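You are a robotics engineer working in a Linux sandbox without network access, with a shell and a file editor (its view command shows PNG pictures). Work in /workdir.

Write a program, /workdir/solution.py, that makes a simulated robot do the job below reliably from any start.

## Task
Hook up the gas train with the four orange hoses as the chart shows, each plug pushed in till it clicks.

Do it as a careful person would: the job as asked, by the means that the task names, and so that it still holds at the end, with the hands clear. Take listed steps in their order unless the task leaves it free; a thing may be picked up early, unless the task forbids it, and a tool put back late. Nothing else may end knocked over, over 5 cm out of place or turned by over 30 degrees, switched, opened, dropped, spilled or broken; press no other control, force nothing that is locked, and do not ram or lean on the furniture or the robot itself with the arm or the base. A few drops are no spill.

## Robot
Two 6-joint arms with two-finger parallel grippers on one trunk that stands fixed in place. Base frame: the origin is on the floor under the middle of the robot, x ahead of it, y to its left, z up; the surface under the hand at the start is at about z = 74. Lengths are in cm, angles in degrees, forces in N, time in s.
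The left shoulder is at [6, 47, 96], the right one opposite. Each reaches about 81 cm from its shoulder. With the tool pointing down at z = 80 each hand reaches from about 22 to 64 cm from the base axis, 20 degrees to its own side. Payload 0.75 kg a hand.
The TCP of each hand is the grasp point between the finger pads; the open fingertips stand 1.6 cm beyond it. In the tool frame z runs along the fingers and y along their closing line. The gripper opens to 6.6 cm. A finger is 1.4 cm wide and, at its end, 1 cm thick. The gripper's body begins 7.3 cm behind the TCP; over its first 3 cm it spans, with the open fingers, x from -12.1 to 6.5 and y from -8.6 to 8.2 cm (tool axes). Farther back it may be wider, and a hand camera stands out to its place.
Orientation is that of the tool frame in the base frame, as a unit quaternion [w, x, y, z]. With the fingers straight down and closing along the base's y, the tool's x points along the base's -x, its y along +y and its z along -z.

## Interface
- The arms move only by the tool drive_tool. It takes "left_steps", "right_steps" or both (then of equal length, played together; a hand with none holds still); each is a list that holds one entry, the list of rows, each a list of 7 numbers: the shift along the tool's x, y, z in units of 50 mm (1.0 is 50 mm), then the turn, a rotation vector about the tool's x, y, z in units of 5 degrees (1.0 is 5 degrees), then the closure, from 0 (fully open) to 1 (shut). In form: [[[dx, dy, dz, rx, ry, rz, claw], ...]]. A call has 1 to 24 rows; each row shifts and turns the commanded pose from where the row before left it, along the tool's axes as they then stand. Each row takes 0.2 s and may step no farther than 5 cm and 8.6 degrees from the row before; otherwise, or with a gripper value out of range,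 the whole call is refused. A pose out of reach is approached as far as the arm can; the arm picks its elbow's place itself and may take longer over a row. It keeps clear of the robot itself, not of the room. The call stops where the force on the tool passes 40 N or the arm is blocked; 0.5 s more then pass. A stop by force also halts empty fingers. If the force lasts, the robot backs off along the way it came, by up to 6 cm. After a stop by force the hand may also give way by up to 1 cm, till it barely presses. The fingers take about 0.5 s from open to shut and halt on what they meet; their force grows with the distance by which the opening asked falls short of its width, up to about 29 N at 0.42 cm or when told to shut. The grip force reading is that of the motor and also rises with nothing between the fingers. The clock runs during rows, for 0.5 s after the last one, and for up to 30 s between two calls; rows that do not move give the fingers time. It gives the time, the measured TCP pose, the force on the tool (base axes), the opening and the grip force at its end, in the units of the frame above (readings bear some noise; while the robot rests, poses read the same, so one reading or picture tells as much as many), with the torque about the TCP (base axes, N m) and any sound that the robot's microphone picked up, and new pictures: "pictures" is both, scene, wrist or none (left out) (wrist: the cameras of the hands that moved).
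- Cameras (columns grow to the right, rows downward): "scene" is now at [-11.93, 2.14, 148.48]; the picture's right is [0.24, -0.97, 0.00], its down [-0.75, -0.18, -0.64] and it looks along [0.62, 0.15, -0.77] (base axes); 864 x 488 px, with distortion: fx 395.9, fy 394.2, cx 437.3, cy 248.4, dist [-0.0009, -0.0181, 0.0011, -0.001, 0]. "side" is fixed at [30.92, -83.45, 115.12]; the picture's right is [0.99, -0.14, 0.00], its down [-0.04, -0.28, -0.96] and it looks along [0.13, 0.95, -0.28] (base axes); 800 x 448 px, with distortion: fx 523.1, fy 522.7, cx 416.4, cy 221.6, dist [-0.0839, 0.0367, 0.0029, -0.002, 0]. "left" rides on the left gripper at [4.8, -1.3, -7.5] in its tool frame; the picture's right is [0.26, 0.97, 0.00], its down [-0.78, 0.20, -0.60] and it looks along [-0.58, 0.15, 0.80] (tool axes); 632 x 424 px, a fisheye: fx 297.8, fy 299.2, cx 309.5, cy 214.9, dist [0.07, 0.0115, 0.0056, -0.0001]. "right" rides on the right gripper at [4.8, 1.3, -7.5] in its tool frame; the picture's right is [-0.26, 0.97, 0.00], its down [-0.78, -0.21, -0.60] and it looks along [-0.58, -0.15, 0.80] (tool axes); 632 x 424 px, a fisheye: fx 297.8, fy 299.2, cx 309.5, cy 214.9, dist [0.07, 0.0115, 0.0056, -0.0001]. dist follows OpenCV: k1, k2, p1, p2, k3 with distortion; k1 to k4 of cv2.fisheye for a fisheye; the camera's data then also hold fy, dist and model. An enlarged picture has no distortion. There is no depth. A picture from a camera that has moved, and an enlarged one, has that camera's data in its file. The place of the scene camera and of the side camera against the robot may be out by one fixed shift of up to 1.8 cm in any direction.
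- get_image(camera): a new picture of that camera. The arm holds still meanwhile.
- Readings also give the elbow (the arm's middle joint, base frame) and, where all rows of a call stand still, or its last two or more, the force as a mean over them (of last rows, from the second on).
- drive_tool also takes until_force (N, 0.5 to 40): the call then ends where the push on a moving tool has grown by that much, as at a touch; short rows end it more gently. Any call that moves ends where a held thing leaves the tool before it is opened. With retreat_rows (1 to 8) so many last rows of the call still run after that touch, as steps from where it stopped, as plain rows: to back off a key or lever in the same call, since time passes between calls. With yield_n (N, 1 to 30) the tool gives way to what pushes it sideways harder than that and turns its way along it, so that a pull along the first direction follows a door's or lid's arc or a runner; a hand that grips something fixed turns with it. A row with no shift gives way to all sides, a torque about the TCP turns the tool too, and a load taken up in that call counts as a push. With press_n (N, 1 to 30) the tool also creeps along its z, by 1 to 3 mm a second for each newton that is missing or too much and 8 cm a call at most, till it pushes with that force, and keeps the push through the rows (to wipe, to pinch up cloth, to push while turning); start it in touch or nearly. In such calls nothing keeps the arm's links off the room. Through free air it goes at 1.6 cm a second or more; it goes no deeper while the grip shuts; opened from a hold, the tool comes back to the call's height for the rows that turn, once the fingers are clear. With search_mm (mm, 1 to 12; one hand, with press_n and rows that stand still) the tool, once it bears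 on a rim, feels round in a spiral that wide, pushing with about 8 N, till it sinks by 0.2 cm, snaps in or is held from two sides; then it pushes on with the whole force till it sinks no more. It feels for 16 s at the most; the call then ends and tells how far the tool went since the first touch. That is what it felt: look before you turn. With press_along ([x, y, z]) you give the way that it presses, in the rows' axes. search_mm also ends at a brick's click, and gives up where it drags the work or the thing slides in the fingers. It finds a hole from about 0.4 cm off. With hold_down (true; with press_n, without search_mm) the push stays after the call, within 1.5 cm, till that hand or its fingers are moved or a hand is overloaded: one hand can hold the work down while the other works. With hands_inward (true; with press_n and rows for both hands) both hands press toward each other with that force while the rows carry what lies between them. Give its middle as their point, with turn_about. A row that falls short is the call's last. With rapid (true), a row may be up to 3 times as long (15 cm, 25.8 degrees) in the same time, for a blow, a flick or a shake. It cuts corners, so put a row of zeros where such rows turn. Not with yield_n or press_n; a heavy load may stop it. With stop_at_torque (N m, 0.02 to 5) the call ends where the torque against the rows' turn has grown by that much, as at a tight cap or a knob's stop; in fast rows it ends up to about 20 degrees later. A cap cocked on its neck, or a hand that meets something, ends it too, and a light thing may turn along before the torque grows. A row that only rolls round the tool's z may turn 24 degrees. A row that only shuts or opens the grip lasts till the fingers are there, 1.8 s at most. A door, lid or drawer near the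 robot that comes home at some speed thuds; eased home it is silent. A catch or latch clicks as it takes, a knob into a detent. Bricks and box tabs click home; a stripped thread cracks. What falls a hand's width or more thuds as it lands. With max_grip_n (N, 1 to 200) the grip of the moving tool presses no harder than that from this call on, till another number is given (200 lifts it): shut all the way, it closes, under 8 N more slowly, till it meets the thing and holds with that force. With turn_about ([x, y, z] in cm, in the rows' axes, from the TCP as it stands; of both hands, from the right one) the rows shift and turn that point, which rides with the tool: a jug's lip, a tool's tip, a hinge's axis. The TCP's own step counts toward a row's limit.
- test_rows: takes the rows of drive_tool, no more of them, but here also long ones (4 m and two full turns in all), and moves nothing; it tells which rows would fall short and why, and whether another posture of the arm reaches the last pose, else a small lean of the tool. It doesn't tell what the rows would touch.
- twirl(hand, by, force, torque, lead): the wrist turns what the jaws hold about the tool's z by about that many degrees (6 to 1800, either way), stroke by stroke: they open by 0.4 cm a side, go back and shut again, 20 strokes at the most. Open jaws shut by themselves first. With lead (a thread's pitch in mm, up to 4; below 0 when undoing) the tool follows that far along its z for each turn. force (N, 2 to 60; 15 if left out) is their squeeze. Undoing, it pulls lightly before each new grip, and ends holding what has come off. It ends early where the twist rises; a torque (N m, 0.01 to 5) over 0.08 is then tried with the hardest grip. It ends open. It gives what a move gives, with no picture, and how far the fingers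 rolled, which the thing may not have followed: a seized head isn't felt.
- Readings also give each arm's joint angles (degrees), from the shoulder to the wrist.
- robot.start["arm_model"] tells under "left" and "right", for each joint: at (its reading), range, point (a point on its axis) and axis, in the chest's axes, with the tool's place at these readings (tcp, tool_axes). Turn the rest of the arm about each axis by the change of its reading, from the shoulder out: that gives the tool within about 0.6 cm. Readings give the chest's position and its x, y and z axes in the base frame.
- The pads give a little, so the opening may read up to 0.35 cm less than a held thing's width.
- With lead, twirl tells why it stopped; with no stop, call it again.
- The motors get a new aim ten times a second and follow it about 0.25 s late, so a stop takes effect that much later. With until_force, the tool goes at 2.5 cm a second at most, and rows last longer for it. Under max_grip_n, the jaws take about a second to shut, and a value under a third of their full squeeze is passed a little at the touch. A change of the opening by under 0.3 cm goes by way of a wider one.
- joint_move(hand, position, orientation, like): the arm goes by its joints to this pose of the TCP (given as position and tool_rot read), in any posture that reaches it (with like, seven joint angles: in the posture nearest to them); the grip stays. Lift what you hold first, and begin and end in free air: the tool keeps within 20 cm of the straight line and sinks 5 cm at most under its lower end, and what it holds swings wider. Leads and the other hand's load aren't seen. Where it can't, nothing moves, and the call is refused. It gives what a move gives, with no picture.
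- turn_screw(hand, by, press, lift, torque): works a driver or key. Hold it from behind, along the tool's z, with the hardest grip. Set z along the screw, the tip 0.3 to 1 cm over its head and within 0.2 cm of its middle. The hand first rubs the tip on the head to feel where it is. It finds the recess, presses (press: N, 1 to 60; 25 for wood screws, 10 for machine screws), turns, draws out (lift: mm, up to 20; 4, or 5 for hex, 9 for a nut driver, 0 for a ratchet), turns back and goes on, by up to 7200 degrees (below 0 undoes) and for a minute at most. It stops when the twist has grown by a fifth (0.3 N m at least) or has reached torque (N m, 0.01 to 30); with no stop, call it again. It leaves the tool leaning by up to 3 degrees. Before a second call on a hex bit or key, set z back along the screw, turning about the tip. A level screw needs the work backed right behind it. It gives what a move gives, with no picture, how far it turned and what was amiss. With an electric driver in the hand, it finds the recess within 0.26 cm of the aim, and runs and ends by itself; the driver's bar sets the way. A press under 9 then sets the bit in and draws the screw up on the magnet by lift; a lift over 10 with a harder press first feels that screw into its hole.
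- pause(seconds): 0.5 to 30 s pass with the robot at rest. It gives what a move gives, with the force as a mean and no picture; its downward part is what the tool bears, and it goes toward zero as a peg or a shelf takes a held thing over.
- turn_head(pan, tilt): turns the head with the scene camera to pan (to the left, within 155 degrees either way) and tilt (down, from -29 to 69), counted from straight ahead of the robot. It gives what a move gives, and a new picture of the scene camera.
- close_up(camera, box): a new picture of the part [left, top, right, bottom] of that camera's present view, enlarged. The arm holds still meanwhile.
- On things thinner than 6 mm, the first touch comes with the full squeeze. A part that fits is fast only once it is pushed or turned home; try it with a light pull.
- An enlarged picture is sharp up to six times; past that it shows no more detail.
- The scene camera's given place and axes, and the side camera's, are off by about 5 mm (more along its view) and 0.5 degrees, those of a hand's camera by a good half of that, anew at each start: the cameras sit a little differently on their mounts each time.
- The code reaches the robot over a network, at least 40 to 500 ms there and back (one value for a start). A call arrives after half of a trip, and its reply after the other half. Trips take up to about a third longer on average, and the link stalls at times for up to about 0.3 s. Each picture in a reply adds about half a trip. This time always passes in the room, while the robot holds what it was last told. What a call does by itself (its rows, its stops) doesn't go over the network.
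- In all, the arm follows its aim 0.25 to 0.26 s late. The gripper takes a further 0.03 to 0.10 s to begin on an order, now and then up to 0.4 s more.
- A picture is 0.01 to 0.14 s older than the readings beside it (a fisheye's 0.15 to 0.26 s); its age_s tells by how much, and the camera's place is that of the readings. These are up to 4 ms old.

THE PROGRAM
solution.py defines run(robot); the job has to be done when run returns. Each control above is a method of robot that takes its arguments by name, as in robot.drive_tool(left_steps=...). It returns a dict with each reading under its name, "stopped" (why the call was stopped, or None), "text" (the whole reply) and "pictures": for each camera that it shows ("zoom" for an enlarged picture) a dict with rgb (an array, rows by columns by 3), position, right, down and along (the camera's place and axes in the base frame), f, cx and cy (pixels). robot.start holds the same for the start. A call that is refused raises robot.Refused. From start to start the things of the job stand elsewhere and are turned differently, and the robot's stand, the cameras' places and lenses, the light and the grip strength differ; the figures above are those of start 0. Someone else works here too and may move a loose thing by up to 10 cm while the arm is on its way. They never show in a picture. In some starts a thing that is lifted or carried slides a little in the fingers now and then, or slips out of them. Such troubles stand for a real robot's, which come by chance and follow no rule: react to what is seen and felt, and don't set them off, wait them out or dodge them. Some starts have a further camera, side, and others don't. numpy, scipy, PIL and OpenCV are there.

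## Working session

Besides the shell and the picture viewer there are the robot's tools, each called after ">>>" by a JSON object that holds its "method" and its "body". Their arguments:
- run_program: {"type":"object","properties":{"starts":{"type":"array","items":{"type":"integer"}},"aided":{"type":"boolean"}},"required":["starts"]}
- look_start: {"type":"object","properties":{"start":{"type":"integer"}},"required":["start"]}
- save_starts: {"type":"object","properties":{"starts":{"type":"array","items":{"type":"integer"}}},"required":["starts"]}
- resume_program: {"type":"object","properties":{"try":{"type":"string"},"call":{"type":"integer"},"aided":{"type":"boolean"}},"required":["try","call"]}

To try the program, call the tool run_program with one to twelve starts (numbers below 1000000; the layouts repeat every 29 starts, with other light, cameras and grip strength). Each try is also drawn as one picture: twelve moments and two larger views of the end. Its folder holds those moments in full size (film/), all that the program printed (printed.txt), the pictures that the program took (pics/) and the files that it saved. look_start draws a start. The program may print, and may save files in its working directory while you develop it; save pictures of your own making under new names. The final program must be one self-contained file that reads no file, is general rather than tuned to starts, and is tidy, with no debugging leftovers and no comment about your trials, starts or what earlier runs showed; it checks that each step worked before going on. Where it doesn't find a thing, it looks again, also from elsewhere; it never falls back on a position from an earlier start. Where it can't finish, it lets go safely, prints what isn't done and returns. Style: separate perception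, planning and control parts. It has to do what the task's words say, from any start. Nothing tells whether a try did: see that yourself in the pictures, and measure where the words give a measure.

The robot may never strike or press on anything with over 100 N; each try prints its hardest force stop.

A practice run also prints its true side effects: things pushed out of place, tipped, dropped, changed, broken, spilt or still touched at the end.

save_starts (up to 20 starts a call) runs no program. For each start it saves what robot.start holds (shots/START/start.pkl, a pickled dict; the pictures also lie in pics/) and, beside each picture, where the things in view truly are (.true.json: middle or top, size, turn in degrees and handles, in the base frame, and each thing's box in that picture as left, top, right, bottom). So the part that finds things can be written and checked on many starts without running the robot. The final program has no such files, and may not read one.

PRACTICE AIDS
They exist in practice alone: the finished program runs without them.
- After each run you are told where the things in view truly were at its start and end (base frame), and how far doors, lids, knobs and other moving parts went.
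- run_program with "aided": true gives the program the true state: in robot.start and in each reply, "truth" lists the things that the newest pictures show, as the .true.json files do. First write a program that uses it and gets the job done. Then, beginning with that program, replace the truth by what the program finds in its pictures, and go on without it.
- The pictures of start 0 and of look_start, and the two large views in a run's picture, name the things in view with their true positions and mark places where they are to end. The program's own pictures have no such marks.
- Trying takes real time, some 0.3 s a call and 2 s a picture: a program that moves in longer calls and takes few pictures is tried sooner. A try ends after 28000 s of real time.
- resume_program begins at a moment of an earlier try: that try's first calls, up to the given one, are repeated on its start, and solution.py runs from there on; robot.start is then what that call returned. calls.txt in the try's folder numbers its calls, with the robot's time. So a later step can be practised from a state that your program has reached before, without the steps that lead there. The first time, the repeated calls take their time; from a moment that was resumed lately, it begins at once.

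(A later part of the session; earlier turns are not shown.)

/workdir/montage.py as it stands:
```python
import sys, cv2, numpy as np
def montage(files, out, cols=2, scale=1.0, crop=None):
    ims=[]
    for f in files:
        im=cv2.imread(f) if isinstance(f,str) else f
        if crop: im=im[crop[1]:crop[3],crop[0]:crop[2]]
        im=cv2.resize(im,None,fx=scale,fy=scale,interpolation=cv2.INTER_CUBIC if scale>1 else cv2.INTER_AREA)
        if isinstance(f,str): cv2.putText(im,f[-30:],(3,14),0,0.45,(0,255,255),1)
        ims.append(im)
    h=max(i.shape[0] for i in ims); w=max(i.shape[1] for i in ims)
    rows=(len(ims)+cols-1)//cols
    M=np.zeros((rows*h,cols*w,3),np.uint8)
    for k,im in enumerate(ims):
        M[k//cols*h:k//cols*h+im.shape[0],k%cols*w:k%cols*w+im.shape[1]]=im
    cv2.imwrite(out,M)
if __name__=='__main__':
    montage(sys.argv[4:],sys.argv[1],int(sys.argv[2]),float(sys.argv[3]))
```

>>> {"method": "run_program", "body": {"starts": [1,2,6,7], "aided": true}}

```text
start 1: the program ran to its end; ended at 1004 s after 545 calls; force stops 0; side effects: none; picture: runs/024_start1/film.png
truly, at the start (base frame, cm): orange hose middle [43.3, 5.5, 74.4]; hose plug middle [43.1, 20.9, 74.7], turned -178.0 degrees; hose plug middle [42.9, -10.0, 74.7], turned 178.0 degrees; orange hose middle [36.3, 6.2, 74.9]; hose plug middle [36.9, 21.6, 74.7], turned -1.0 degrees; hose plug middle [34.1, -9.1, 74.7], turned -10.0 degrees; orange hose middle [38.9, -7.3, 74.8]; hose plug middle [34.6, 7.6, 74.8], turned 21.0 degrees; hose plug middle [42.9, -22.3, 74.8], turned 16.0 degrees; orange hose middle [36.7, -7.4, 74.8]; hose plug middle [42.4, 6.8, 74.8], turned -14.0 degrees; hose plug middle [27.8, -19.9, 74.7], turned -40.0 degrees
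truly, at the end (base frame, cm): orange hose middle [52.4, -14.9, 99.0]; hose plug middle [52.5, -11.0, 90.8], turned -22.0 degrees; hose plug middle [52.6, -20.1, 90.9], turned 118.0 degrees; orange hose middle [52.5, 10.3, 98.7]; hose plug middle [52.5, 17.0, 90.8], turned -113.0 degrees; hose plug middle [52.4, 5.0, 90.8], turned 37.0 degrees; orange hose middle [51.8, -3.8, 99.0]; hose plug middle [52.5, 1.1, 90.8], turned 31.0 degrees; hose plug middle [52.4, -7.0, 90.8], turned -73.0 degrees; orange hose middle [52.6, 18.8, 98.6]; hose plug middle [52.5, 26.0, 90.8], turned -109.0 degrees; hose plug middle [52.5, 13.0, 90.8], turned 74.0 degrees; ampoule case middle [38.5, 47.0, 74.9], turned -10.0 degrees; brown mailer right inner wall middle [39.8, 56.3, 74.1], turned to 0.0 degrees (shut 90.0, open 0.0); brown mailer right wall top middle [39.8, 59.5, 74.1], turned to 0.0 degrees (shut 90.0, open 0.0); brown mailer right front ear middle [31.6, 63.6, 74.1], turned to -0.0 degrees (shut 90.0, open 0.0)
truly, parts that move: brown mailer right inner wall turns from 90 (shut) to 0 (open) degrees: 0 at the start, 0 to 0 on the way, 0 at the end; brown mailer right wall top turns from 90 (shut) to 0 (open) degrees: 0 at the start, 0 to 0 on the way, 0 at the end; brown mailer right front ear turns from 90 (shut) to 0 (open) degrees: -0 at the start, -0 to -0 on the way, -0 at the end
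 [52.1, -11.0, 93.1] yaw -21.0 tilt 0
[528   976s] sight nose(ahead,left,up) [-0.07  0.01  0.9 ] tilt [ 1. -1.] held [0.27 0.15 0.09] [0. 0.]
[529   979s]     r [ 51.4  -11.84  93.22] F[-4 -4  1] w1.58 q[ 50  27  95 -78  38 102] 
[530   979s] PortFinder locate [ 52.16 -12.06  89.45] [0.05 0.01 1.  ] s0.60 d[ 0.   -0.01 -0.1 ] 
[530   979s] PlugFinder locate [ 52.3  -11.92  92.44] [-0.04 -0.02 -1.  ] s0.62 d[-0.    0.   -0.01] true [52.2, -10.9, 92.7] yaw -22.0 tilt 1
[530   979s] sight nose(ahead,left,up) [0.03 0.07 0.59] tilt [ 1. -1.] held [0.26 0.15 0.1 ] [-0.  0.]
[531   982s]     r [ 51.55 -11.92  93.23] F[-4 -4  0] w1.58 q[ 50  27  95 -78  38 102] 
[532   982s] PortFinder locate [ 52.19 -12.11  89.4 ] [0.05 0.01 1.  ] s0.59 d[ 0.03 -0.05 -0.05] 
[532   982s] PlugFinder locate [ 52.46 -12.05  92.36] [-0.03 -0.03 -1.  ] s0.60 d[ 0.01 -0.05 -0.09] true [52.3, -11.0, 92.6] yaw -22.0 tilt 1
[532   982s] sight nose(ahead,left,up) [ 0.17 -0.03  0.57] tilt [ 1. -1.] held [0.28 0.19 0.19] [-0.  1.]
[532   982s] == push_home [np.float64(0.5649532108640918)]
[533   985s]     r [ 51.66 -11.89  92.49] F[-4 -3  2] w1.58 q[ 50  28  95 -78  38 102] 
[534   986s]     r [ 51.72 -11.93  92.38] F[0 0 3] w1.58 q[ 50  28  95 -79  38 103] 
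[535   987s]     r [ 51.74 -11.93  92.24] F[2 0 5] w1.58 q[ 50  28  95 -78  38 102] 
PROBE (0.12, 0.0) 0.4250467891359173
[536   987s] PortFinder locate [ 52.26 -12.04  89.45] [0.16 0.01 0.99] s0.48 d[0.08 0.06 0.05] 
[536   987s] PlugFinder locate [ 52.61 -12.01  91.47] [-0.03 -0.04 -1.  ] s0.56 d[-0.04  0.06  0.11] true [52.5, -11.0, 91.7] yaw -22.0 tilt 1
[536   987s] sight nose(ahead,left,up) [ 0.31 -0.08 -0.33] tilt [ 7. -2.] held [0.24 0.13 0.08] [0. 1.]
[537   990s]     r [ 51.76 -11.92  92.03] F[3 2 5] w1.58 q[ 49  29  95 -78  38 102] 
[538   991s]     r [ 51.77 -11.94  91.9 ] F[4 1 7] w1.58 q[ 49  29  95 -78  38 103] 
[539   992s]     r [ 51.77 -11.95  91.79] F[ 2  1 12] w1.58 q[ 49  29  95 -78  38 103] 
[540   993s]     r [ 51.77 -11.95  91.74] F[9 5 9] w1.58 q[ 49  29  95 -78  38 103] 
[541   994s]     r [ 51.78 -11.96  91.4 ] F[ 6  5 11] w1.58 q[ 49  29  95 -78  37 102] ['heard: snap']
[542   996s]     r [ 51.77 -11.97  91.36] F[-9 -5  4] w1.58 q[ 50  29  96 -81  38 106] 
[543   998s]     r [ 51.71 -11.98  91.33] F[ 0  1 -2] w2.7 q[ 50  29  96 -80  38 106] 
[544  1000s]     r [ 46.56 -12.62  94.3 ] F[ 4  5 -2] w2.7 q[ 55  21 104 -78  43 106] 
[545  1004s]     r [ 28.03 -42.94 103.96] F[4 1 2] w2.7 q[ 10 -26 119   1  87   9]

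start 2: the program ran to its end; ended at 174 s after 57 calls; force stops 0; side effects: none; picture: runs/024_start2/film.png
truly, at the start (base frame, cm): orange hose middle [35.3, -11.6, 74.7]; hose plug middle [37.3, 3.8, 74.8], turned 175.0 degrees; hose plug middle [32.8, -26.9, 74.8], turned 170.0 degrees; orange hose middle [30.0, -3.1, 74.9]; hose plug middle [31.3, 12.3, 74.8], turned 177.0 degrees; hose plug middle [27.3, -18.3, 74.8], turned 162.0 degrees; orange hose middle [34.6, -21.3, 74.4]; hose plug middle [28.8, -6.9, 74.7], turned -157.0 degrees; hose plug middle [40.2, -35.8, 74.7], turned -159.0 degrees; orange hose middle [28.1, -14.2, 74.4]; hose plug middle [25.8, 1.1, 74.7], turned -171.0 degrees; hose plug middle [30.5, -29.5, 74.7], turned -171.0 degrees; ampoule case middle [33.5, 37.0, 74.9], turned -10.0 degrees
truly, at the end (base frame, cm): orange hose middle [35.3, -11.6, 74.7]; hose plug middle [37.3, 3.8, 74.8], turned 175.0 degrees; hose plug middle [32.8, -26.9, 74.8], turned 170.0 degrees; orange hose middle [30.0, -3.1, 74.9]; hose plug middle [31.3, 12.3, 74.8], turned 177.0 degrees; hose plug middle [27.3, -18.3, 74.8], turned 162.0 degrees; orange hose middle [34.6, -21.3, 74.4]; hose plug middle [28.8, -6.9, 74.7], turned -157.0 degrees; hose plug middle [40.2, -35.8, 74.7], turned -159.0 degrees; orange hose middle [28.1, -14.2, 74.4]; hose plug middle [25.8, 1.1, 74.7], turned -171.0 degrees; hose plug middle [30.5, -29.5, 74.7], turned -171.0 degrees; ampoule case middle [33.5, 37.0, 74.9], turned -10.0 degrees; brown mailer right inner wall middle [34.8, 46.3, 74.1], turned to 0.0 degrees (shut 90.0, open 0.0); brown mailer right wall top middle [34.8, 49.5, 74.1], turned to 0.0 degrees (shut 90.0, open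 0.0); brown mailer right front ear middle [26.6, 53.6, 74.1], turned to -0.0 degrees (shut 90.0, open 0.0)
truly, parts that move: brown mailer right inner wall turns from 90 (shut) to 0 (open) degrees: 0 at the start, 0 to 0 on the way, 0 at the end; brown mailer right wall top turns from 90 (shut) to 0 (open) degrees: 0 at the start, 0 to 0 on the way, 0 at the end; brown mailer right front ear turns from 90 (shut) to 0 (open) degrees: -0 at the start, -0 to -0 on the way, -0 at the end; brown mailer right outer wall turns from 90 (shut) to 0 (open) degrees: -0 at the start, -0 to -0 on the way, -0 at the end
ck: the hose is no longer where it lay
[ 38   115s] == recover []
[ 39   117s]     l [33.06 13.6  87.02] F[-1  0  2] w2.79 q[ 51  22  98   0  60 -48] 
[ 40   119s]     l [32.78 13.99 92.65] F[ 0  0 -3] w2.79 q[ 51  18  92   0  71 -48] 
[ 41   124s]     l [ 27.97  42.79 103.92] F[ 4 -1  2] w2.79 q[ 10 -26 119   1  86   9] 
[ 41   124s] == begin_link []
[ 41   124s] == survey []
[ 43   125s] find_hoses [([[39.0, 5.3], [34.4, -25.7]], 0.06), ([[28.9, -16.9], [32.8, 14.2]], 0.1), ([[32.0, -28.3], [27.2, 2.5]], 0.29), ([[30.4, -5.7], [41.9, -34.7]], 0.34)]
[ 43   125s] PLAN (0, 2) right heading 20 arch 132.0 pinch [32.25  7.99 74.37] long 23.5 hd -98 tip 0 lean 0 open 2.8 cpu 4.5
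[ 43   125s] == pinch_hose []
[ 44   138s]     l [32.82 13.96 89.21] F[-4  5  0] w2.79 q[ 51  19  97   0  64 -47] 
[ 45   140s]     l [33.11 13.56 87.13] F[ 1 -1  2] w2.79 q[ 51  22  98   0  60 -47] 
[ 46   140s] shift_from (None, [])
Setback: the hose is no longer where it lay
[ 46   140s] == recover []
[ 47   142s]     l [33.08 13.57 87.09] F[0 0 3] w2.79 q[ 51  22  98   0  60 -47] 
[ 48   144s]     l [32.76 13.98 92.68] F[-1  0 -4] w2.79 q[ 51  17  92   0  71 -47] 
[ 49   149s]     l [ 28.05  42.83 103.98] F[ 2 -1  2] w2.79 q[ 10 -26 119   1  86   9] 
[ 49   149s] == begin_link []
[ 49   149s] == survey []
[ 51   150s] find_hoses [([[34.4, -25.7], [39.0, 5.4]], 0.07), ([[28.9, -16.9], [32.8, 14.1]], 0.11), ([[32.0, -28.3], [27.2, 2.5]], 0.31), ([[41.9, -34.7], [30.4, -5.7]], 0.27)]
[ 51   150s] PLAN (0, 2) right heading 20 arch 132.0 pinch [32.33  8.46 74.37] long 23.5 hd -99 tip 0 lean 0 open 2.8 cpu 4.1
[ 51   150s] == pinch_hose []
[ 52   162s]     l [32.8  14.02 89.17] F[-3  5  1] w2.79 q[ 51  20  96   0  64 -48] 
[ 53   164s]     l [33.1  13.55 87.14] F[ 0 -1  2] w2.79 q[ 51  22  98   0  60 -48] 
[ 54   164s] shift_from (None, [])
Setback: the hose is no longer where it lay
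[ 54   164s] == recover []
[ 55   166s]     l [33.08 13.56 87.1 ] F[ 0 -1  2] w2.79 q[ 51  22  98   0  60 -48] 
[ 56   168s]     l [32.77 14.   92.7 ] F[ 0  0 -4] w2.79 q[ 51  17  92   0  71 -48] 
[ 57   174s]     l [ 28.11  42.75 103.92] F[ 3 -2  2] w2.79 q[ 10 -25 119   1  86   9] 
Not done: the blue port of the gas in is not joined to the white port of the trap.
Not done: the red port of the trap is not joined to the red port of the washer.
Not done: the white port of the washer is not joined to the red port of the dryer.
Not done: the white port of the dryer is not joined to the red port of the bubbler.

start 6: the program ran to its end; ended at 386 s after 194 calls; force stops 2, the hardest at 40 N; side effects: none; picture: runs/024_start6/film.png
truly, at the start (base frame, cm): orange hose middle [41.7, 7.8, 74.4]; hose plug middle [39.7, 23.2, 74.7], turned -173.0 degrees; hose plug middle [43.7, -7.6, 74.7], turned -173.0 degrees; orange hose middle [40.2, -6.9, 74.4]; hose plug middle [38.6, 8.6, 74.7], turned -174.0 degrees; hose plug middle [41.9, -22.3, 74.7], turned -174.0 degrees; orange hose middle [35.5, -10.4, 74.4]; hose plug middle [34.9, 5.1, 74.7], turned -178.0 degrees; hose plug middle [36.0, -25.9, 74.7], turned -178.0 degrees; orange hose middle [28.1, -14.7, 74.4]; hose plug middle [27.7, 0.8, 74.7], turned -178.0 degrees; hose plug middle [28.5, -30.2, 74.7], turned -178.0 degrees; ampoule case middle [38.5, 42.0, 74.9], turned -10.0 degrees
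truly, at the end (base frame, cm): orange hose middle [41.7, 7.8, 74.4]; hose plug middle [39.7, 23.2, 74.7], turned -173.0 degrees; hose plug middle [43.7, -7.6, 74.7], turned -173.0 degrees; orange hose middle [52.0, 6.2, 98.8]; hose plug middle [52.5, 12.0, 90.8], turned 104.0 degrees; hose plug middle [52.5, 0.0, 90.8], turned -23.0 degrees; orange hose middle [51.5, 12.3, 93.3]; hose plug middle [52.5, 21.0, 90.9], turned 52.0 degrees; hose plug middle [51.0, 4.7, 82.0], turned -46.0 degrees; orange hose middle [28.1, -14.7, 74.4]; hose plug middle [27.7, 0.8, 74.7], turned -178.0 degrees; hose plug middle [28.5, -30.2, 74.7], turned -178.0 degrees; ampoule case middle [38.5, 42.0, 74.9], turned -10.0 degrees; brown mailer right inner wall middle [39.8, 51.3, 74.1], turned to 0.0 degrees (shut 90.0, open 0.0); brown mailer right front ear middle [31.6, 58.6, 74.1], turned to -0.0 degrees (shut 90.0, open 0.0); brown mailer right wall top middle [39.8, 54.5, 74.1], turned to 0.0 degrees (shut 90.0, open 0.0)
truly, parts that move: brown mailer right inner wall turns from 90 (shut) to 0 (open) degrees: 0 at the start, 0 to 0 on the way, 0 at the end; brown mailer right front ear turns from 90 (shut) to 0 (open) degrees: -0 at the start, -0 to -0 on the way, -0 at the end; brown mailer right wall top turns from 90 (shut) to 0 (open) degrees: 0 at the start, 0 to 0 on the way, 0 at the end
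81.93] [-0.06 -0.44 -0.89] s0.56 d[ 0.62 -0.79  0.82] true [51.0, 4.7, 82.0] yaw -46.0 tilt 22
[176   357s]     l [50.53  5.7  82.7 ] F[-23  14  10] w4.83 q[ 54  44  88 -88  34 146] ['stops so far: 1, the hardest at 40 N']
[177   357s] PlugFinder find [52.4   6.93 81.84] [-0.01 -0.45 -0.89] s0.57 d[-0.44 -0.24 -0.09] true [51.0, 4.7, 82.0] yaw -46.0 tilt 22
[178   360s]     l [50.61  5.77 82.55] F[-28  15  13] w4.91 q[ 54  44  88 -94  37 152] ['stops so far: 1, the hardest at 40 N']
[179   360s] PlugFinder find [52.34  7.02 81.9 ] [ 0.01 -0.45 -0.89] s0.57 d[-0.06  0.09  0.05] true [51.0, 4.7, 82.0] yaw -46.0 tilt 22
[180   364s]     l [50.52  5.84 82.62] F[-5  5  3] w4.91 q[ 55  45  88 -93  39 153] ['stops so far: 2, the hardest at 40 N', 'stopped in row 5 (left hand): the force on the tool passed its limit at 40 N (the readings are from after the stop); the commanded pose is now the measured one']
Setback: stopped in row 5 (left hand): the force on the tool passed its limit at 40 N (the readings are from after the stop); the commanded pose is now the measured one
[180   364s] == recover []
[181   365s]     l [50.49  5.79 82.56] F[-6  4  4] w4.91 q[ 55  45  88 -93  39 153] ['stops so far: 2, the hardest at 40 N']
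[182   367s]     l [45.02  6.83 85.52] F[ 4 -6 -4] w4.98 q[ 60  36  99 -91  43 155] ['stops so far: 2, the hardest at 40 N']
[183   373s]     l [ 28.63  43.19 103.9 ] F[ 3 -2  2] w4.98 q[  9 -25 118   1  86   9] ['stops so far: 2, the hardest at 40 N']
[184   374s]     l [ 28.45  43.2  103.96] F[ 3 -2  1] w4.98 q[  9 -25 118   1  86   8] ['stops so far: 2, the hardest at 40 N']
[184   374s] == finish_link [0, 2]
[186   375s] ARCH -96
Setback: the dangling plug is out of reach
[186   375s] == recover []
[186   375s] == finish_link [0, 2]
[188   378s] ARCH -96
Setback: the dangling plug is out of reach
[188   378s] == recover []
[188   378s] == finish_link [0, 2]
[190   380s] ARCH -96
Setback: the dangling plug is out of reach
[190   380s] == recover []
[190   380s] == finish_link [0, 2]
[192   382s] ARCH -96
Setback: the dangling plug is out of reach
[192   382s] == recover []
[192   382s] == finish_link [0, 2]
[194   385s] ARCH -96
Setback: the dangling plug is out of reach
[194   385s] == recover []
Not done: the blue port of the gas in is not joined to the white port of the trap.
Not done: the white port of the washer is not joined to the red port of the dryer.
Not done: the white port of the dryer is not joined to the red port of the bubbler.

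start 7: the program ran to its end; ended at 727 s after 400 calls; force stops 0; side effects: none; picture: runs/024_start7/film.png
truly, at the start (base frame, cm): orange hose middle [44.1, 8.2, 74.4]; hose plug middle [43.0, 23.6, 74.7], turned -176.0 degrees; hose plug middle [45.2, -7.3, 74.7], turned -176.0 degrees; orange hose middle [38.7, 7.4, 74.4]; hose plug middle [37.4, 22.9, 74.7], turned -172.0 degrees; hose plug middle [38.4, -8.0, 74.7], turned 175.0 degrees; orange hose middle [32.1, 0.7, 74.7]; hose plug middle [35.2, 15.9, 74.8], turned 168.0 degrees; hose plug middle [29.4, -14.5, 74.8], turned 170.0 degrees; orange hose middle [31.4, -5.2, 74.4]; hose plug middle [22.4, 7.4, 73.9], turned -144.0 degrees; hose plug middle [40.5, -17.8, 74.7], turned -143.0 degrees; ampoule case middle [38.5, 47.0, 74.9], turned -10.0 degrees
truly, at the end (base frame, cm): orange hose middle [52.0, 19.1, 98.7]; hose plug middle [52.5, 26.0, 90.8], turned 61.0 degrees; hose plug middle [52.5, 13.0, 90.8], turned -66.0 degrees; orange hose middle [52.0, -15.3, 99.1]; hose plug middle [52.4, -11.0, 90.8], turned 65.0 degrees; hose plug middle [52.5, -20.0, 90.8], turned -32.0 degrees; orange hose middle [52.0, -3.7, 99.0]; hose plug middle [52.5, 1.1, 90.8], turned 46.0 degrees; hose plug middle [52.5, -7.0, 90.8], turned -103.0 degrees; orange hose middle [52.5, 10.6, 98.7]; hose plug middle [52.5, 17.0, 90.8], turned -98.0 degrees; hose plug middle [52.5, 5.0, 90.8], turned -11.0 degrees; ampoule case middle [38.5, 47.0, 74.9], turned -10.0 degrees; brown mailer right inner wall middle [39.8, 56.3, 74.1], turned to 0.0 degrees (shut 90.0, open 0.0); brown mailer right wall top middle [39.8, 59.5, 74.1], turned to 0.0 degrees (shut 90.0, open 0.0); brown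 mailer right front ear middle [31.6, 63.6, 74.1], turned to -0.0 degrees (shut 90.0, open 0.0)
truly, parts that move: brown mailer right inner wall turns from 90 (shut) to 0 (open) degrees: 0 at the start, 0 to 0 on the way, 0 at the end; brown mailer right wall top turns from 90 (shut) to 0 (open) degrees: 0 at the start, 0 to 0 on the way, 0 at the end; brown mailer right front ear turns from 90 (shut) to 0 (open) degrees: -0 at the start, -0 to -0 on the way, -0 at the end
.  ] s0.69 d[-0.1  -0.03 -0.01] true [51.4, 12.8, 94.8] yaw -69.0 tilt 2
[383   697s] sight nose(ahead,left,up) [-0.55  0.03  2.49] tilt [ 2. -1.] held [-0.17  0.13 -0.05] [-1. -0.]
[384   701s]     l [51.41 13.47 93.32] F[-4  6  0] w1.56 q[ 52  30  90 -73  52 107] 
[385   703s]     l [51.42 13.43 93.43] F[-4  4  1] w1.56 q[ 52  30  90 -72  52 106] 
[386   703s] PortFinder locate [51.86 13.54 89.44] [0.04 0.01 1.  ] s0.66 d[ 0.08  0.03 -0.05] 
[386   703s] PlugFinder locate [51.85 13.37 92.83] [-0.03 -0.   -1.  ] s0.63 d[-0.05 -0.    0.01] true [52.0, 12.7, 93.2] yaw -69.0 tilt 0
[386   703s] sight nose(ahead,left,up) [-0.14 -0.15  0.99] tilt [1. 0.] held [-0.23  0.13 -0.06] [-1. -0.]
[387   706s]     l [51.72 13.58 93.06] F[-3  2  2] w1.55 q[ 52  31  89 -73  52 107] 
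[388   706s] PortFinder locate [51.93 13.55 89.42] [0.04 0.01 1.  ] s0.64 d[ 0.07  0.01 -0.02] 
[388   706s] PlugFinder locate [52.19 13.53 92.42] [-0.02  0.01 -1.  ] s0.62 d[ 0.04 -0.   -0.04] true [52.3, 12.9, 92.8] yaw -68.0 tilt 1
[388   706s] sight nose(ahead,left,up) [ 0.18 -0.05  0.61] tilt [1. 1.] held [-0.19  0.14 -0.02] [-0. -1.]
[388   706s] == push_home [np.float64(0.6220172555531687)]
[389   709s]     l [51.77 13.61 92.24] F[-2  3  2] w1.55 q[ 52  32  89 -73  52 106] 
[390   710s]     l [51.84 13.67 92.13] F[1 2 4] w1.56 q[ 52  32  89 -73  52 106] 
[391   711s]     l [51.9  13.66 91.87] F[ 2 -1  6] w1.55 q[ 51  32  89 -73  52 106] 
PROBE (0.12, 0.0) 0.5679827444468291
[392   711s] PortFinder locate [51.98 13.57 89.41] [0.06 0.02 1.  ] s0.47 d[ 0.05  0.02 -0.01] 
[392   711s] PlugFinder locate [52.31 13.62 91.3 ] [-0.01  0.03 -1.  ] s0.57 d[-0.05  0.    0.07] true [52.5, 12.9, 91.6] yaw -67.0 tilt 2
[392   711s] sight nose(ahead,left,up) [ 0.35  0.06 -0.49] tilt [3. 2.] held [-0.24  0.12 -0.09] [ 1. -1.]
[393   714s]     l [51.89 13.67 91.69] F[2 0 7] w1.55 q[ 51  33  89 -72  52 106] 
[394   715s]     l [51.9  13.66 91.57] F[0 2 9] w1.55 q[ 51  33  89 -72  52 106] 
[395   716s]     l [51.92 13.69 91.48] F[ 2 -1 11] w1.55 q[ 51  33  89 -72  52 106] 
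[396   718s]     l [51.9  13.67 91.11] F[ 5 -2 10] w1.54 q[ 51  33  89 -72  52 106] ['heard: snap']
[397   719s]     l [51.9  13.69 91.08] F[-2  2  3] w1.54 q[ 51  33  90 -74  52 109] 
[398   721s]     l [52.02 13.66 91.24] F[0 1 1] w2.73 q[ 51  33  90 -74  52 109] 
[399   722s]     l [46.58 12.7  93.81] F[ 4 -6 -2] w2.73 q[ 58  27  95 -71  58 110] 
[400   727s]     l [ 27.95  42.87 103.88] F[ 5 -1  2] w2.73 q[ 10 -26 119   0  86  10]
```

```bash
cd /workdir; grep -n "PLAN\|Setback\|== [bfhpc]\|PROBE\|heard\|stopped" runs/024_start6/printed.txt | grep -v push_home | cut -c1-200 | head -50; sed -n '/finish_link \[0, 2\]/,/Setback/p' runs/024_start6/printed.txt | head -22 | cut -c1-190; ls runs/024_start2/pics | head -20 | tr '\n' ' '; rm -f v/a.png; python3 montage.py v/a.png 2 1.0 runs/024_start2/pics/007_left.png $(ls runs/024_start6/pics/*_zoom.png | tail -1)
```

```text
1:[  0     0s] == begin_link []
5:[  3     5s] PLAN (1, 3) right heading 15 arch 132.0 pinch [41.33  4.03 74.37] long 24.5 hd -93 tip 0 lean 0 open 2.2 cpu 3.1
6:[  3     5s] == pinch_hose []
20:[ 15    31s] == hand_over []
22:[ 16    37s] == catch_plug [15]
35:[ 28    67s] == plug_in [3, 15]
66:PROBE (0.12, 0.0) 0.5068737609904111
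74:[ 51   104s]     r [52.1  -0.61 91.28] F[ 8  6 11] w1.55 q[ 55  42  72 -68  38  86] ['heard: snap']
78:[ 54   110s] == finish_link [3, 1]
80:[ 55   116s] == catch_plug [0]
92:[ 66   138s] == plug_in [1, 0]
133:PROBE (0.12, 0.0) 0.6172818324053708
140:[ 94   189s]     l [52.94 13.77 91.43] F[ 3 -1 11] w1.52 q[ 48  30  97 -89  39 121] ['heard: snap']
144:[ 97   194s] == begin_link []
148:[100   200s] PLAN (0, 2) left heading 0 arch -125.0 pinch [ 35.25 -20.2   74.37] long 23.5 hd 103 tip 0 lean 0 open 2.8 cpu 2.3
149:[100   200s] == pinch_hose []
162:[112   223s]     r [ 35.62 -20.27  75.59] F[ 1 -1  0] w1.73 q[ 42  32 108   0  41 -61] ['stops so far: 1, the hardest at 40 N', 'stopped in row 1 (right hand): the force on the tool passed its lim
163:Setback: stopped in row 1 (right hand): the force on the tool passed its limit at 40 N (the readings are from after the stop); the commanded pose is now the measured one
168:[115   232s] == begin_link []
171:[117   233s] PLAN (0, 2) left heading 0 arch -125.0 pinch [ 35.18 -20.57  74.37] long 23.5 hd 100 tip 0 lean 0 open 2.8 cpu 3.3
172:[117   233s] == pinch_hose []
187:[130   260s] == hand_over []
189:[131   266s] == catch_plug [0]
202:[143   298s] == plug_in [0, 0]
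237:PROBE (0.12, 0.0) 0.4871134624681181
244:[167   339s]     l [53.12 22.69 91.57] F[ 3 -2  9] w1.41 q[ 38  20 111 -96  28 124] ['heard: snap', 'stops so far: 1, the hardest at 40 N']
248:[170   344s] == finish_link [0, 2]
249:[170   344s] == catch_plug [10]
259:[180   364s]     l [50.52  5.84 82.62] F[-5  5  3] w4.91 q[ 55  45  88 -93  39 153] ['stops so far: 2, the hardest at 40 N', 'stopped in row 5 (left hand): the force on the tool passed its limit a
260:Setback: stopped in row 5 (left hand): the force on the tool passed its limit at 40 N (the readings are from after the stop); the commanded pose is now the measured one
266:[184   374s] == finish_link [0, 2]
268:Setback: the dangling plug is out of reach
270:[186   375s] == finish_link [0, 2]
272:Setback: the dangling plug is out of reach
274:[188   378s] == finish_link [0, 2]
276:Setback: the dangling plug is out of reach
278:[190   380s] == finish_link [0, 2]
280:Setback: the dangling plug is out of reach
282:[192   382s] == finish_link [0, 2]
284:Setback: the dangling plug is out of reach
[170   344s] == finish_link [0, 2]
[170   344s] == catch_plug [10]
[171   347s]     l [34.24  7.69 90.38] F[0 6 2] w4.98 q[ 72  24 103 -63  56 126] ['stops so far: 1, the hardest at 40 N']
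[172   348s]     l [35.25  7.44 89.01] F[-2  5  2] w4.98 q[ 71  26 102 -64  54 127] ['stops so far: 1, the hardest at 40 N']
[173   348s] PlugFinder find [52.21  7.96 81.11] [-0.08 -0.44 -0.89] s0.67 d[ 8.63  0.8  -0.5 ] true [51.0, 4.7, 82.0] yaw -46.0 tilt 22
[174   353s]     l [48.18  8.4  84.  ] F[-4  5  3] w4.98 q[ 54  37  97 -89  35 150] ['stops so far: 1, the hardest at 40 N']
[175   353s] PlugFinder find [52.83  7.17 81.93] [-0.06 -0.44 -0.89] s0.56 d[ 0.62 -0.79  0.82] true [51.0, 4.7, 82.0] yaw -46.0 tilt 22
[176   357s]     l [50.53  5.7  82.7 ] F[-23  14  10] w4.83 q[ 54  44  88 -88  34 146] ['stops so far: 1, the hardest at 40 N']
[177   357s] PlugFinder find [52.4   6.93 81.84] [-0.01 -0.45 -0.89] s0.57 d[-0.44 -0.24 -0.09] true [51.0, 4.7, 82.0] yaw -46.0 tilt 22
[178   360s]     l [50.61  5.77 82.55] F[-28  15  13] w4.91 q[ 54  44  88 -94  37 152] ['stops so far: 1, the hardest at 40 N']
[179   360s] PlugFinder find [52.34  7.02 81.9 ] [ 0.01 -0.45 -0.89] s0.57 d[-0.06  0.09  0.05] true [51.0, 4.7, 82.0] yaw -46.0 tilt 22
[180   364s]     l [50.52  5.84 82.62] F[-5  5  3] w4.91 q[ 55  45  88 -93  39 153] ['stops so far: 2, the hardest at 40 N', 'stopped in row 5 (left hand): the force on the tool passed its l
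Setback: stopped in row 5 (left hand): the force on the tool passed its limit at 40 N (the readings are from after the stop); the commanded pose is now the measured one
[184   374s] == finish_link [0, 2]
[186   375s] ARCH -96
Setback: the dangling plug is out of reach
[186   375s] == finish_link [0, 2]
[188   378s] ARCH -96
Setback: the dangling plug is out of reach
[188   378s] == finish_link [0, 2]
[190   380s] ARCH -96
Setback: the dangling plug is out of reach
000_left.json 000_left.png 000_right.json 000_right.png 000_scene.json 000_scene.png 000_side.json 000_side.png 002_scene.json 002_scene.png 003_zoom.json 003_zoom.png 007_left.json 007_left.png 013_scene.json 013_scene.png 014_zoom.json 014_zoom.png 018_left.json 018_left.png 
```

View /workdir/v/a.png

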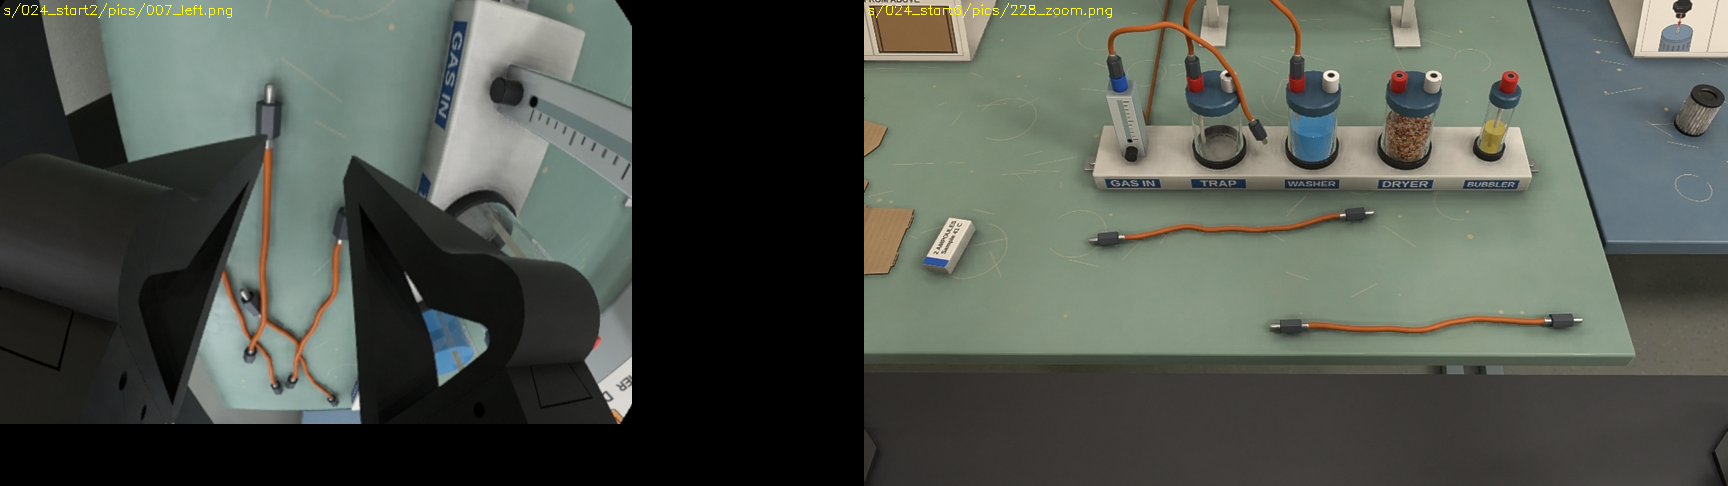

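```bash
cd /workdir; sed -n '149,163p;174,210p;236,248p' runs/024_start6/printed.txt | grep -v PortFinder | sed "s/\['stops so far.*//" | cut -c1-170; for s in 1 7; do grep "PLAN\|Setback\|PROBE\|heard\|ARCH" runs/024_start$s/printed.txt | cut -c1-150; done
```

```text
[100   200s] == pinch_hose []
[101   209s]     r [ 35.83 -25.55  89.11] F[-2 -2  1] w2.77 q[ 35  10 111   1  59 -67] 
[102   211s]     r [ 36.16 -25.35  86.92] F[0 0 3] w2.77 q[ 35  12 112   1  54 -67] 
[103   211s] shift_from (array([ 0.24, -0.23,  0.  ]), [array([ 36.18, -26.26]), array([ 28.79, -30.87])])
[104   214s]     r [ 35.37 -20.52  78.43] F[-1 -2  3] w2.77 q[ 42  27 109   0  44 -62] 
[105   214s] snap_to_hose [ 0.3   0.06 -0.  ]
[106   216s]     r [ 35.53 -20.34  76.95] F[-2 -2  2] w2.77 q[ 42  29 109   0  42 -61] 
[107   216s] snap_to_hose [-0. -0.  0.]
[107   216s] == touch_bench []
[108   218s]     r [ 35.63 -20.25  76.17] F[-3 -2  2] w2.77 q[ 42  31 108   0  41 -61] 
[109   220s]     r [ 35.75 -20.29  75.75] F[-3 -3  2] w2.77 q[ 42  31 108   0  41 -61] 
[110   221s]     r [ 35.83 -20.27  75.58] F[-5 -2  8] w2.81 q[ 42  32 108   0  41 -61] 
[111   222s]     r [ 35.87 -20.27  75.58] F[-6 -4 18] w2.86 q[ 42  32 108   0  41 -61] 
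[112   223s]     r [ 35.62 -20.27  75.59] F[ 1 -1  0] w1.73 q[ 42  32 108   0  41 -61] 
Setback: stopped in row 1 (right hand): the force on the tool passed its limit at 40 N (the readings are from after the stop); the commanded pose is now the measured one
[119   246s]     r [ 35.67 -25.36  86.76] F[2 0 3] w2.72 q[ 36  12 113   0  54 -64] 
[120   246s] shift_from (array([ 0.47, -0.33,  0.  ]), [array([ 35.75, -26.26]), array([ 28.77, -30.69])])
[121   249s]     r [ 35.48 -21.19  78.52] F[-1 -2  2] w2.72 q[ 41  26 110   0  44 -60] 
[122   249s] snap_to_hose [ 0.11  0.02 -0.  ]
[123   251s]     r [ 35.66 -21.04  76.9 ] F[-3 -3  2] w2.72 q[ 41  29 110   0  42 -59] 
[124   251s] snap_to_hose [ 0.08  0.01 -0.  ]
[124   251s] == touch_bench []
[125   253s]     r [ 35.91 -20.8   76.21] F[-3 -3  2] w2.72 q[ 41  30 109   0  41 -59] 
[126   254s]     r [ 36.01 -20.71  75.93] F[0 0 2] w2.72 q[ 41  31 109   0  40 -59] 
[127   255s]     r [ 35.97 -20.6   75.61] F[1 0 4] w2.72 q[ 41  31 109   0  40 -59] 
[128   256s]     r [ 35.99 -20.61  75.61] F[ 1  0 14] w2.77 q[ 41  31 109   0  39 -59] 
[129   258s]     r [ 35.03 -20.66  75.56] F[-9 -5 20] w0.52 q[ 42  31 110   0  40 -59] 
[130   260s]     r [ 35.14 -21.12  78.63] F[ 2  2 -4] w0.5 q[ 42  26 110   0  45 -59] 
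[130   260s] == hand_over []
[131   266s]     r [ 30.28  -9.06 101.19] F[ 2  1 -3] w0.5 q[ 58   1 103  -2  48   4] 
[131   266s] == catch_plug [0]
[132   271s]     l [27.65  3.01 89.94] F[0 6 2] w4.96 q[ 86  37  93 -72  78 115] 
[133   273s]     l [29.24  2.96 89.35] F[0 4 2] w4.96 q[ 84  38  93 -74  76 115] 
[134   273s] PlugFinder find [38.7   5.26 82.18] [-0.16  0.43 -0.89] s0.44 d[-0.42  1.26 -2.82] true [39.6, 2.4, 82.4] yaw 35.0 tilt 16
[135   278s]     l [34.85  3.83 85.08] F[-2  7  0] w4.96 q[ 75  45  79 -58  74  89] 
[136   278s] PlugFinder find [40.37  4.43 82.27] [ 0.12  0.17 -0.98] s0.62 d[ 1.66 -0.83  0.1 ] true [39.5, 2.5, 82.6] yaw 35.0 tilt 16
[137   283s]     l [39.84  4.09 83.17] F[-2 -1  2] w4.96 q[ 71  47  89 -84  64 121] 
[138   283s] PlugFinder find [40.38  4.77 82.77] [ 0.2   0.18 -0.96] s0.54 d[0.01 0.33 0.5 ] true [39.3, 2.7, 82.7] yaw 35.0 tilt 16
[139   287s]     l [39.83  4.14 83.08] F[ 0 -1  0] w1.53 q[ 71  47  89 -84  64 121] 
[140   287s] PlugFinder find [39.46  4.36 82.75] [ 0.25  0.17 -0.95] s0.27 d[-1.09  0.12  0.22] true [39.0, 2.6, 82.6] yaw 37.0 tilt 15
[141   292s]     l [38.55  3.98 94.77] F[-1  2 -4] w1.53 q[ 70  29  90 -69  61 106] | r [30.07 -9.18 93.01] F[ 1 -1  2] w0.5 q[ 58   6 114  -4  30   6] 
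[142   294s]     r [30.04 -9.19 92.94] F[0 2 2] w3.5 q[ 58   6 114  -4  30   6] 
[143   298s]     r [ 27.96 -42.99 103.9 ] F[2 0 0] w3.5 q[ 10 -26 119   1  87   9] 
[143   298s] == plug_in [0, 0]
[144   302s]     l [49.96 22.16 95.23] F[ 3 -3 -3] w1.53 q[ 41  13 110 -70  34  95] 
[145   303s]     l [50.65 22.46 95.45] F[ 3 -3 -1] w1.53 q[ 40  13 110 -72  32  96] 
[146   303s] PlugFinder locate [51.17 22.78 94.92] [-0.15 -0.02 -0.99] s0.65 d[ 0.97  0.17 -0.26] true [50.0, 21.1, 95.0] yaw 39.0 tilt 7
[146   303s] sight nose(ahead,left,up) [-2.47  0.12  2.69] tilt [-5.  4.] held [-0.07 -0.33 -0.2 ] [-1.  0.]
[147   308s]     l [52.3  22.83 95.02] F[ 0 -2  2] w1.53 q[ 38  15 112 -91  30 118] 
[148   308s] PlugFinder locate [52.85 23.14 94.49] [-0.05 -0.1  -0.99] s0.63 d[-0.02  0.03 -0.03] true [51.6, 21.2, 94.4] yaw 39.0 tilt 1
[162   333s]     l [53.32 22.69 92.28] F[-1  2  4] w1.52 q[ 38  19 111 -96  29 124] 
PROBE (0.12, 0.0) 0.4871134624681181
[163   333s] PlugFinder locate [53.84 22.97 91.79] [-0.04 -0.09 -1.  ] s0.55 d[-0.05  0.01  0.01] true [52.5, 21.0, 91.6] yaw 41.0 tilt 1
[163   333s] sight nose(ahead,left,up) [ 0.27  0.05 -0.47] tilt [1. 1.] held [-0.11 -0.32 -0.21] [-0. -1.]
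[164   335s]     l [53.26 22.67 92.03] F[-1  1  8] w1.51 q[ 38  20 111 -96  29 124] 
[165   336s]     l [53.28 22.69 91.96] F[1 0 8] w1.51 q[ 38  20 111 -96  29 124] 
[166   337s]     l [53.19 22.7  91.85] F[1 1 9] w1.48 q[ 38  20 111 -96  29 124] 
[167   339s]     l [53.12 22.69 91.57] F[ 3 -2  9] w1.41 q[ 38  20 111 -96  28 124] ['heard: snap', 'stops so far: 1, the hardest at 40 N']
[168   341s]     l [53.21 22.71 91.51] F[-9  4  2] w1.4 q[  38   20  112 -100   29  128] 
[169   342s]     l [53.25 22.7  91.55] F[-2  2  0] w2.67 q[  38   20  112 -100   29  128] 
[170   344s]     l [47.62 22.87 94.95] F[ 5 -4 -2] w2.67 q[ 43  10 120 -92  34 123] 
[170   344s] == finish_link [0, 2]
[  3     5s] PLAN (4, 5) right heading 10 arch 132.0 pinch [38.18 17.16 74.37] long 23.5 hd -89 tip 0 lean 0 open 2.8 cpu 3.5
Setback: the hose is no longer where it lay
[ 11    26s] PLAN (4, 5) left heading -10 arch -132.0 pinch [ 43.01 -15.48  74.37] long 23.5 hd 102 tip 0 lean 0 open 2.8 cpu 2.9
PROBE (0.12, 0.0) 0.19030306151550747
PROBE (0.34, 0.0) 0.7311119805853158
[ 66   125s]     l [50.83 -0.31 92.01] F[ 3 -2 12] w1.55 q[ 58  43  68 -65  45  87] ['heard: snap']
Setback: the plug could not be lined up with the red port of the dryer
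[115   218s] ARCH -120
Setback: the plug could not be lined up with the red port of the dryer
[159   301s] ARCH -120
PROBE (0.12, 0.0) 0.6154384501709016
[197   364s]     r [51.96 -7.81 90.92] F[ 5  5 12] w1.51 q[ 54  38  82 -72  48  98] ['heard: snap']
[203   376s] PLAN (1, 3) left heading 0 arch -125.0 pinch [34.34 -2.65 74.37] long 23.5 hd 79 tip 0 lean 0 open 2.8 cpu 2.8
Setback: the hanging plug was not found
[236   449s] PLAN (1, 3) left heading 0 arch -125.0 pinch [ 37.08 -11.91  74.37] long 24.5 hd 83 tip 0 lean 0 open 2.5 cpu 2.1
PROBE (0.12, 0.0) 0.5019722712514201
[283   533s]     l [51.17 15.57 91.79] F[ 5 -2  9] w1.39 q[ 48  26 100 -78  40 106] ['heard: snap']
PROBE (0.12, 0.0) 0.48869264902487886
[317   587s]     l [51.17  3.7  91.8 ] F[ 7 -8 10] w1.52 q[ 54  37  79 -66  39  90] ['heard: snap']
[323   598s] PLAN (0, 2) left heading 5 arch -120.0 pinch [ 31.72 -14.63  74.37] long 23.5 hd 53 tip 0 lean 0 open 2.8 cpu 2.0
PROBE (0.12, 0.0) 0.6228570566371051
[383   704s]     l [50.84 24.48 91.75] F[ 7 -2 10] w1.37 q[ 41  18 114 -89  37 117] ['heard: snap']
PROBE (0.12, 0.0) 0.5249089364152052
[413   754s]     l [51.08 11.45 91.7 ] F[ 8 -3  9] w1.36 q[ 54  35  85 -72  55 107] ['heard: snap']
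[419   765s] PLAN (6, 7) right heading 0 arch 125.0 pinch [44.16 11.56 74.37] long 18.5 hd -100 tip 0 lean 20 open 2.8 cpu 0.8
Setback: stopped in row 6 (left hand): the held thing left the tool; the commanded pose is now the measured one
[435   794s] PLAN (6, 7) right heading 0 arch 125.0 pinch [42.98 17.59 74.37] long 24.5 hd -76 tip 15 lean 10 open 2.7 cpu 1.1
Setback: the hanging plug was not found
[463   858s] PLAN (6, 7) right heading 0 arch 125.0 pinch [36.94 12.23 74.37] long 23.5 hd -98 tip 0 lean 0 open 2.8 cpu 0.6
PROBE (0.12, 0.0) 0.5312088268644086
[508   940s]     r [ 52.04 -20.87  91.18] F[7 2 9] w1.36 q[ 42  22 108 -83  35 108] ['heard: snap']
PROBE (0.12, 0.0) 0.4250467891359173
[541   994s]     r [ 51.78 -11.96  91.4 ] F[ 6  5 11] w1.58 q[ 49  29  95 -78  37 102] ['heard: snap']
[  3     5s] PLAN (4, 5) left heading -10 arch -132.0 pinch [31.44 -7.99 74.37] long 23.5 hd 90 tip 0 lean 0 open 2.8 cpu 3.2
PROBE (0.12, 0.0) 0.16572159636347106
PROBE (0.34, 0.0) 0.7441475707404464
[ 80   144s]     l [51.66  1.96 91.13] F[ 3 -3 12] w1.39 q[ 55  41  73 -66  41  88] ['heard: snap']
PROBE (0.12, 0.0) 0.6239123384268459
[113   203s]     r [52.44 -8.17 91.4 ] F[ 3  1 10] w1.54 q[ 52  36  82 -68  45  96] ['heard: snap']
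[119   214s] PLAN (1, 3) left heading 0 arch -125.0 pinch [ 37.82 -12.31  74.37] long 23.5 hd 120 tip 0 lean 0 open 2.8 cpu 3.2
PROBE (0.12, 0.0) 0.671703935742686
[166   306s]     l [51.27 17.84 91.58] F[ 2  0 12] w1.58 q[ 46  24 104 -82  38 109] ['heard: snap']
PROBE (0.12, 0.0) 0.27335140255414725
PROBE (0.34, 0.0) 0.6028206566325384
[214   382s]     l [52.01  5.86 91.29] F[ 6 -5 13] w1.37 q[ 52  36  80 -57  38  80] ['heard: snap']
[220   394s] PLAN (6, 7) right heading 0 arch 125.0 pinch [38.37 18.49 74.37] long 23.5 hd -90 tip 0 lean 0 open 2.8 cpu 2.2
PROBE (0.12, 0.0) 0.48137505218041354
[269   486s]     r [ 52.24 -21.16  91.35] F[ 7  4 11] w1.57 q[ 41  21 108 -81  32 107] ['heard: snap']
PROBE (0.12, 0.0) 0.4516355969298681
[309   554s]     r [ 52.42 -12.28  91.18] F[ 6  4 12] w1.38 q[ 48  30  95 -78  36 103] ['heard: snap']
[315   565s] PLAN (0, 2) left heading 5 arch -120.0 pinch [45.04 -0.65 74.37] long 23.5 hd 109 tip 0 lean -20 open 2.8 cpu 1.0
PROBE (0.12, 0.0) 0.6391254848557127
[362   657s]     l [51.9  26.81 91.3 ] F[ 1  1 10] w1.43 q[ 36  17 115 -88  33 115] ['heard: snap']
PROBE (0.12, 0.0) 0.5679827444468291
[396   718s]     l [51.9  13.67 91.11] F[ 5 -2 10] w1.54 q[ 51  33  89 -72  52 106] ['heard: snap']
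```

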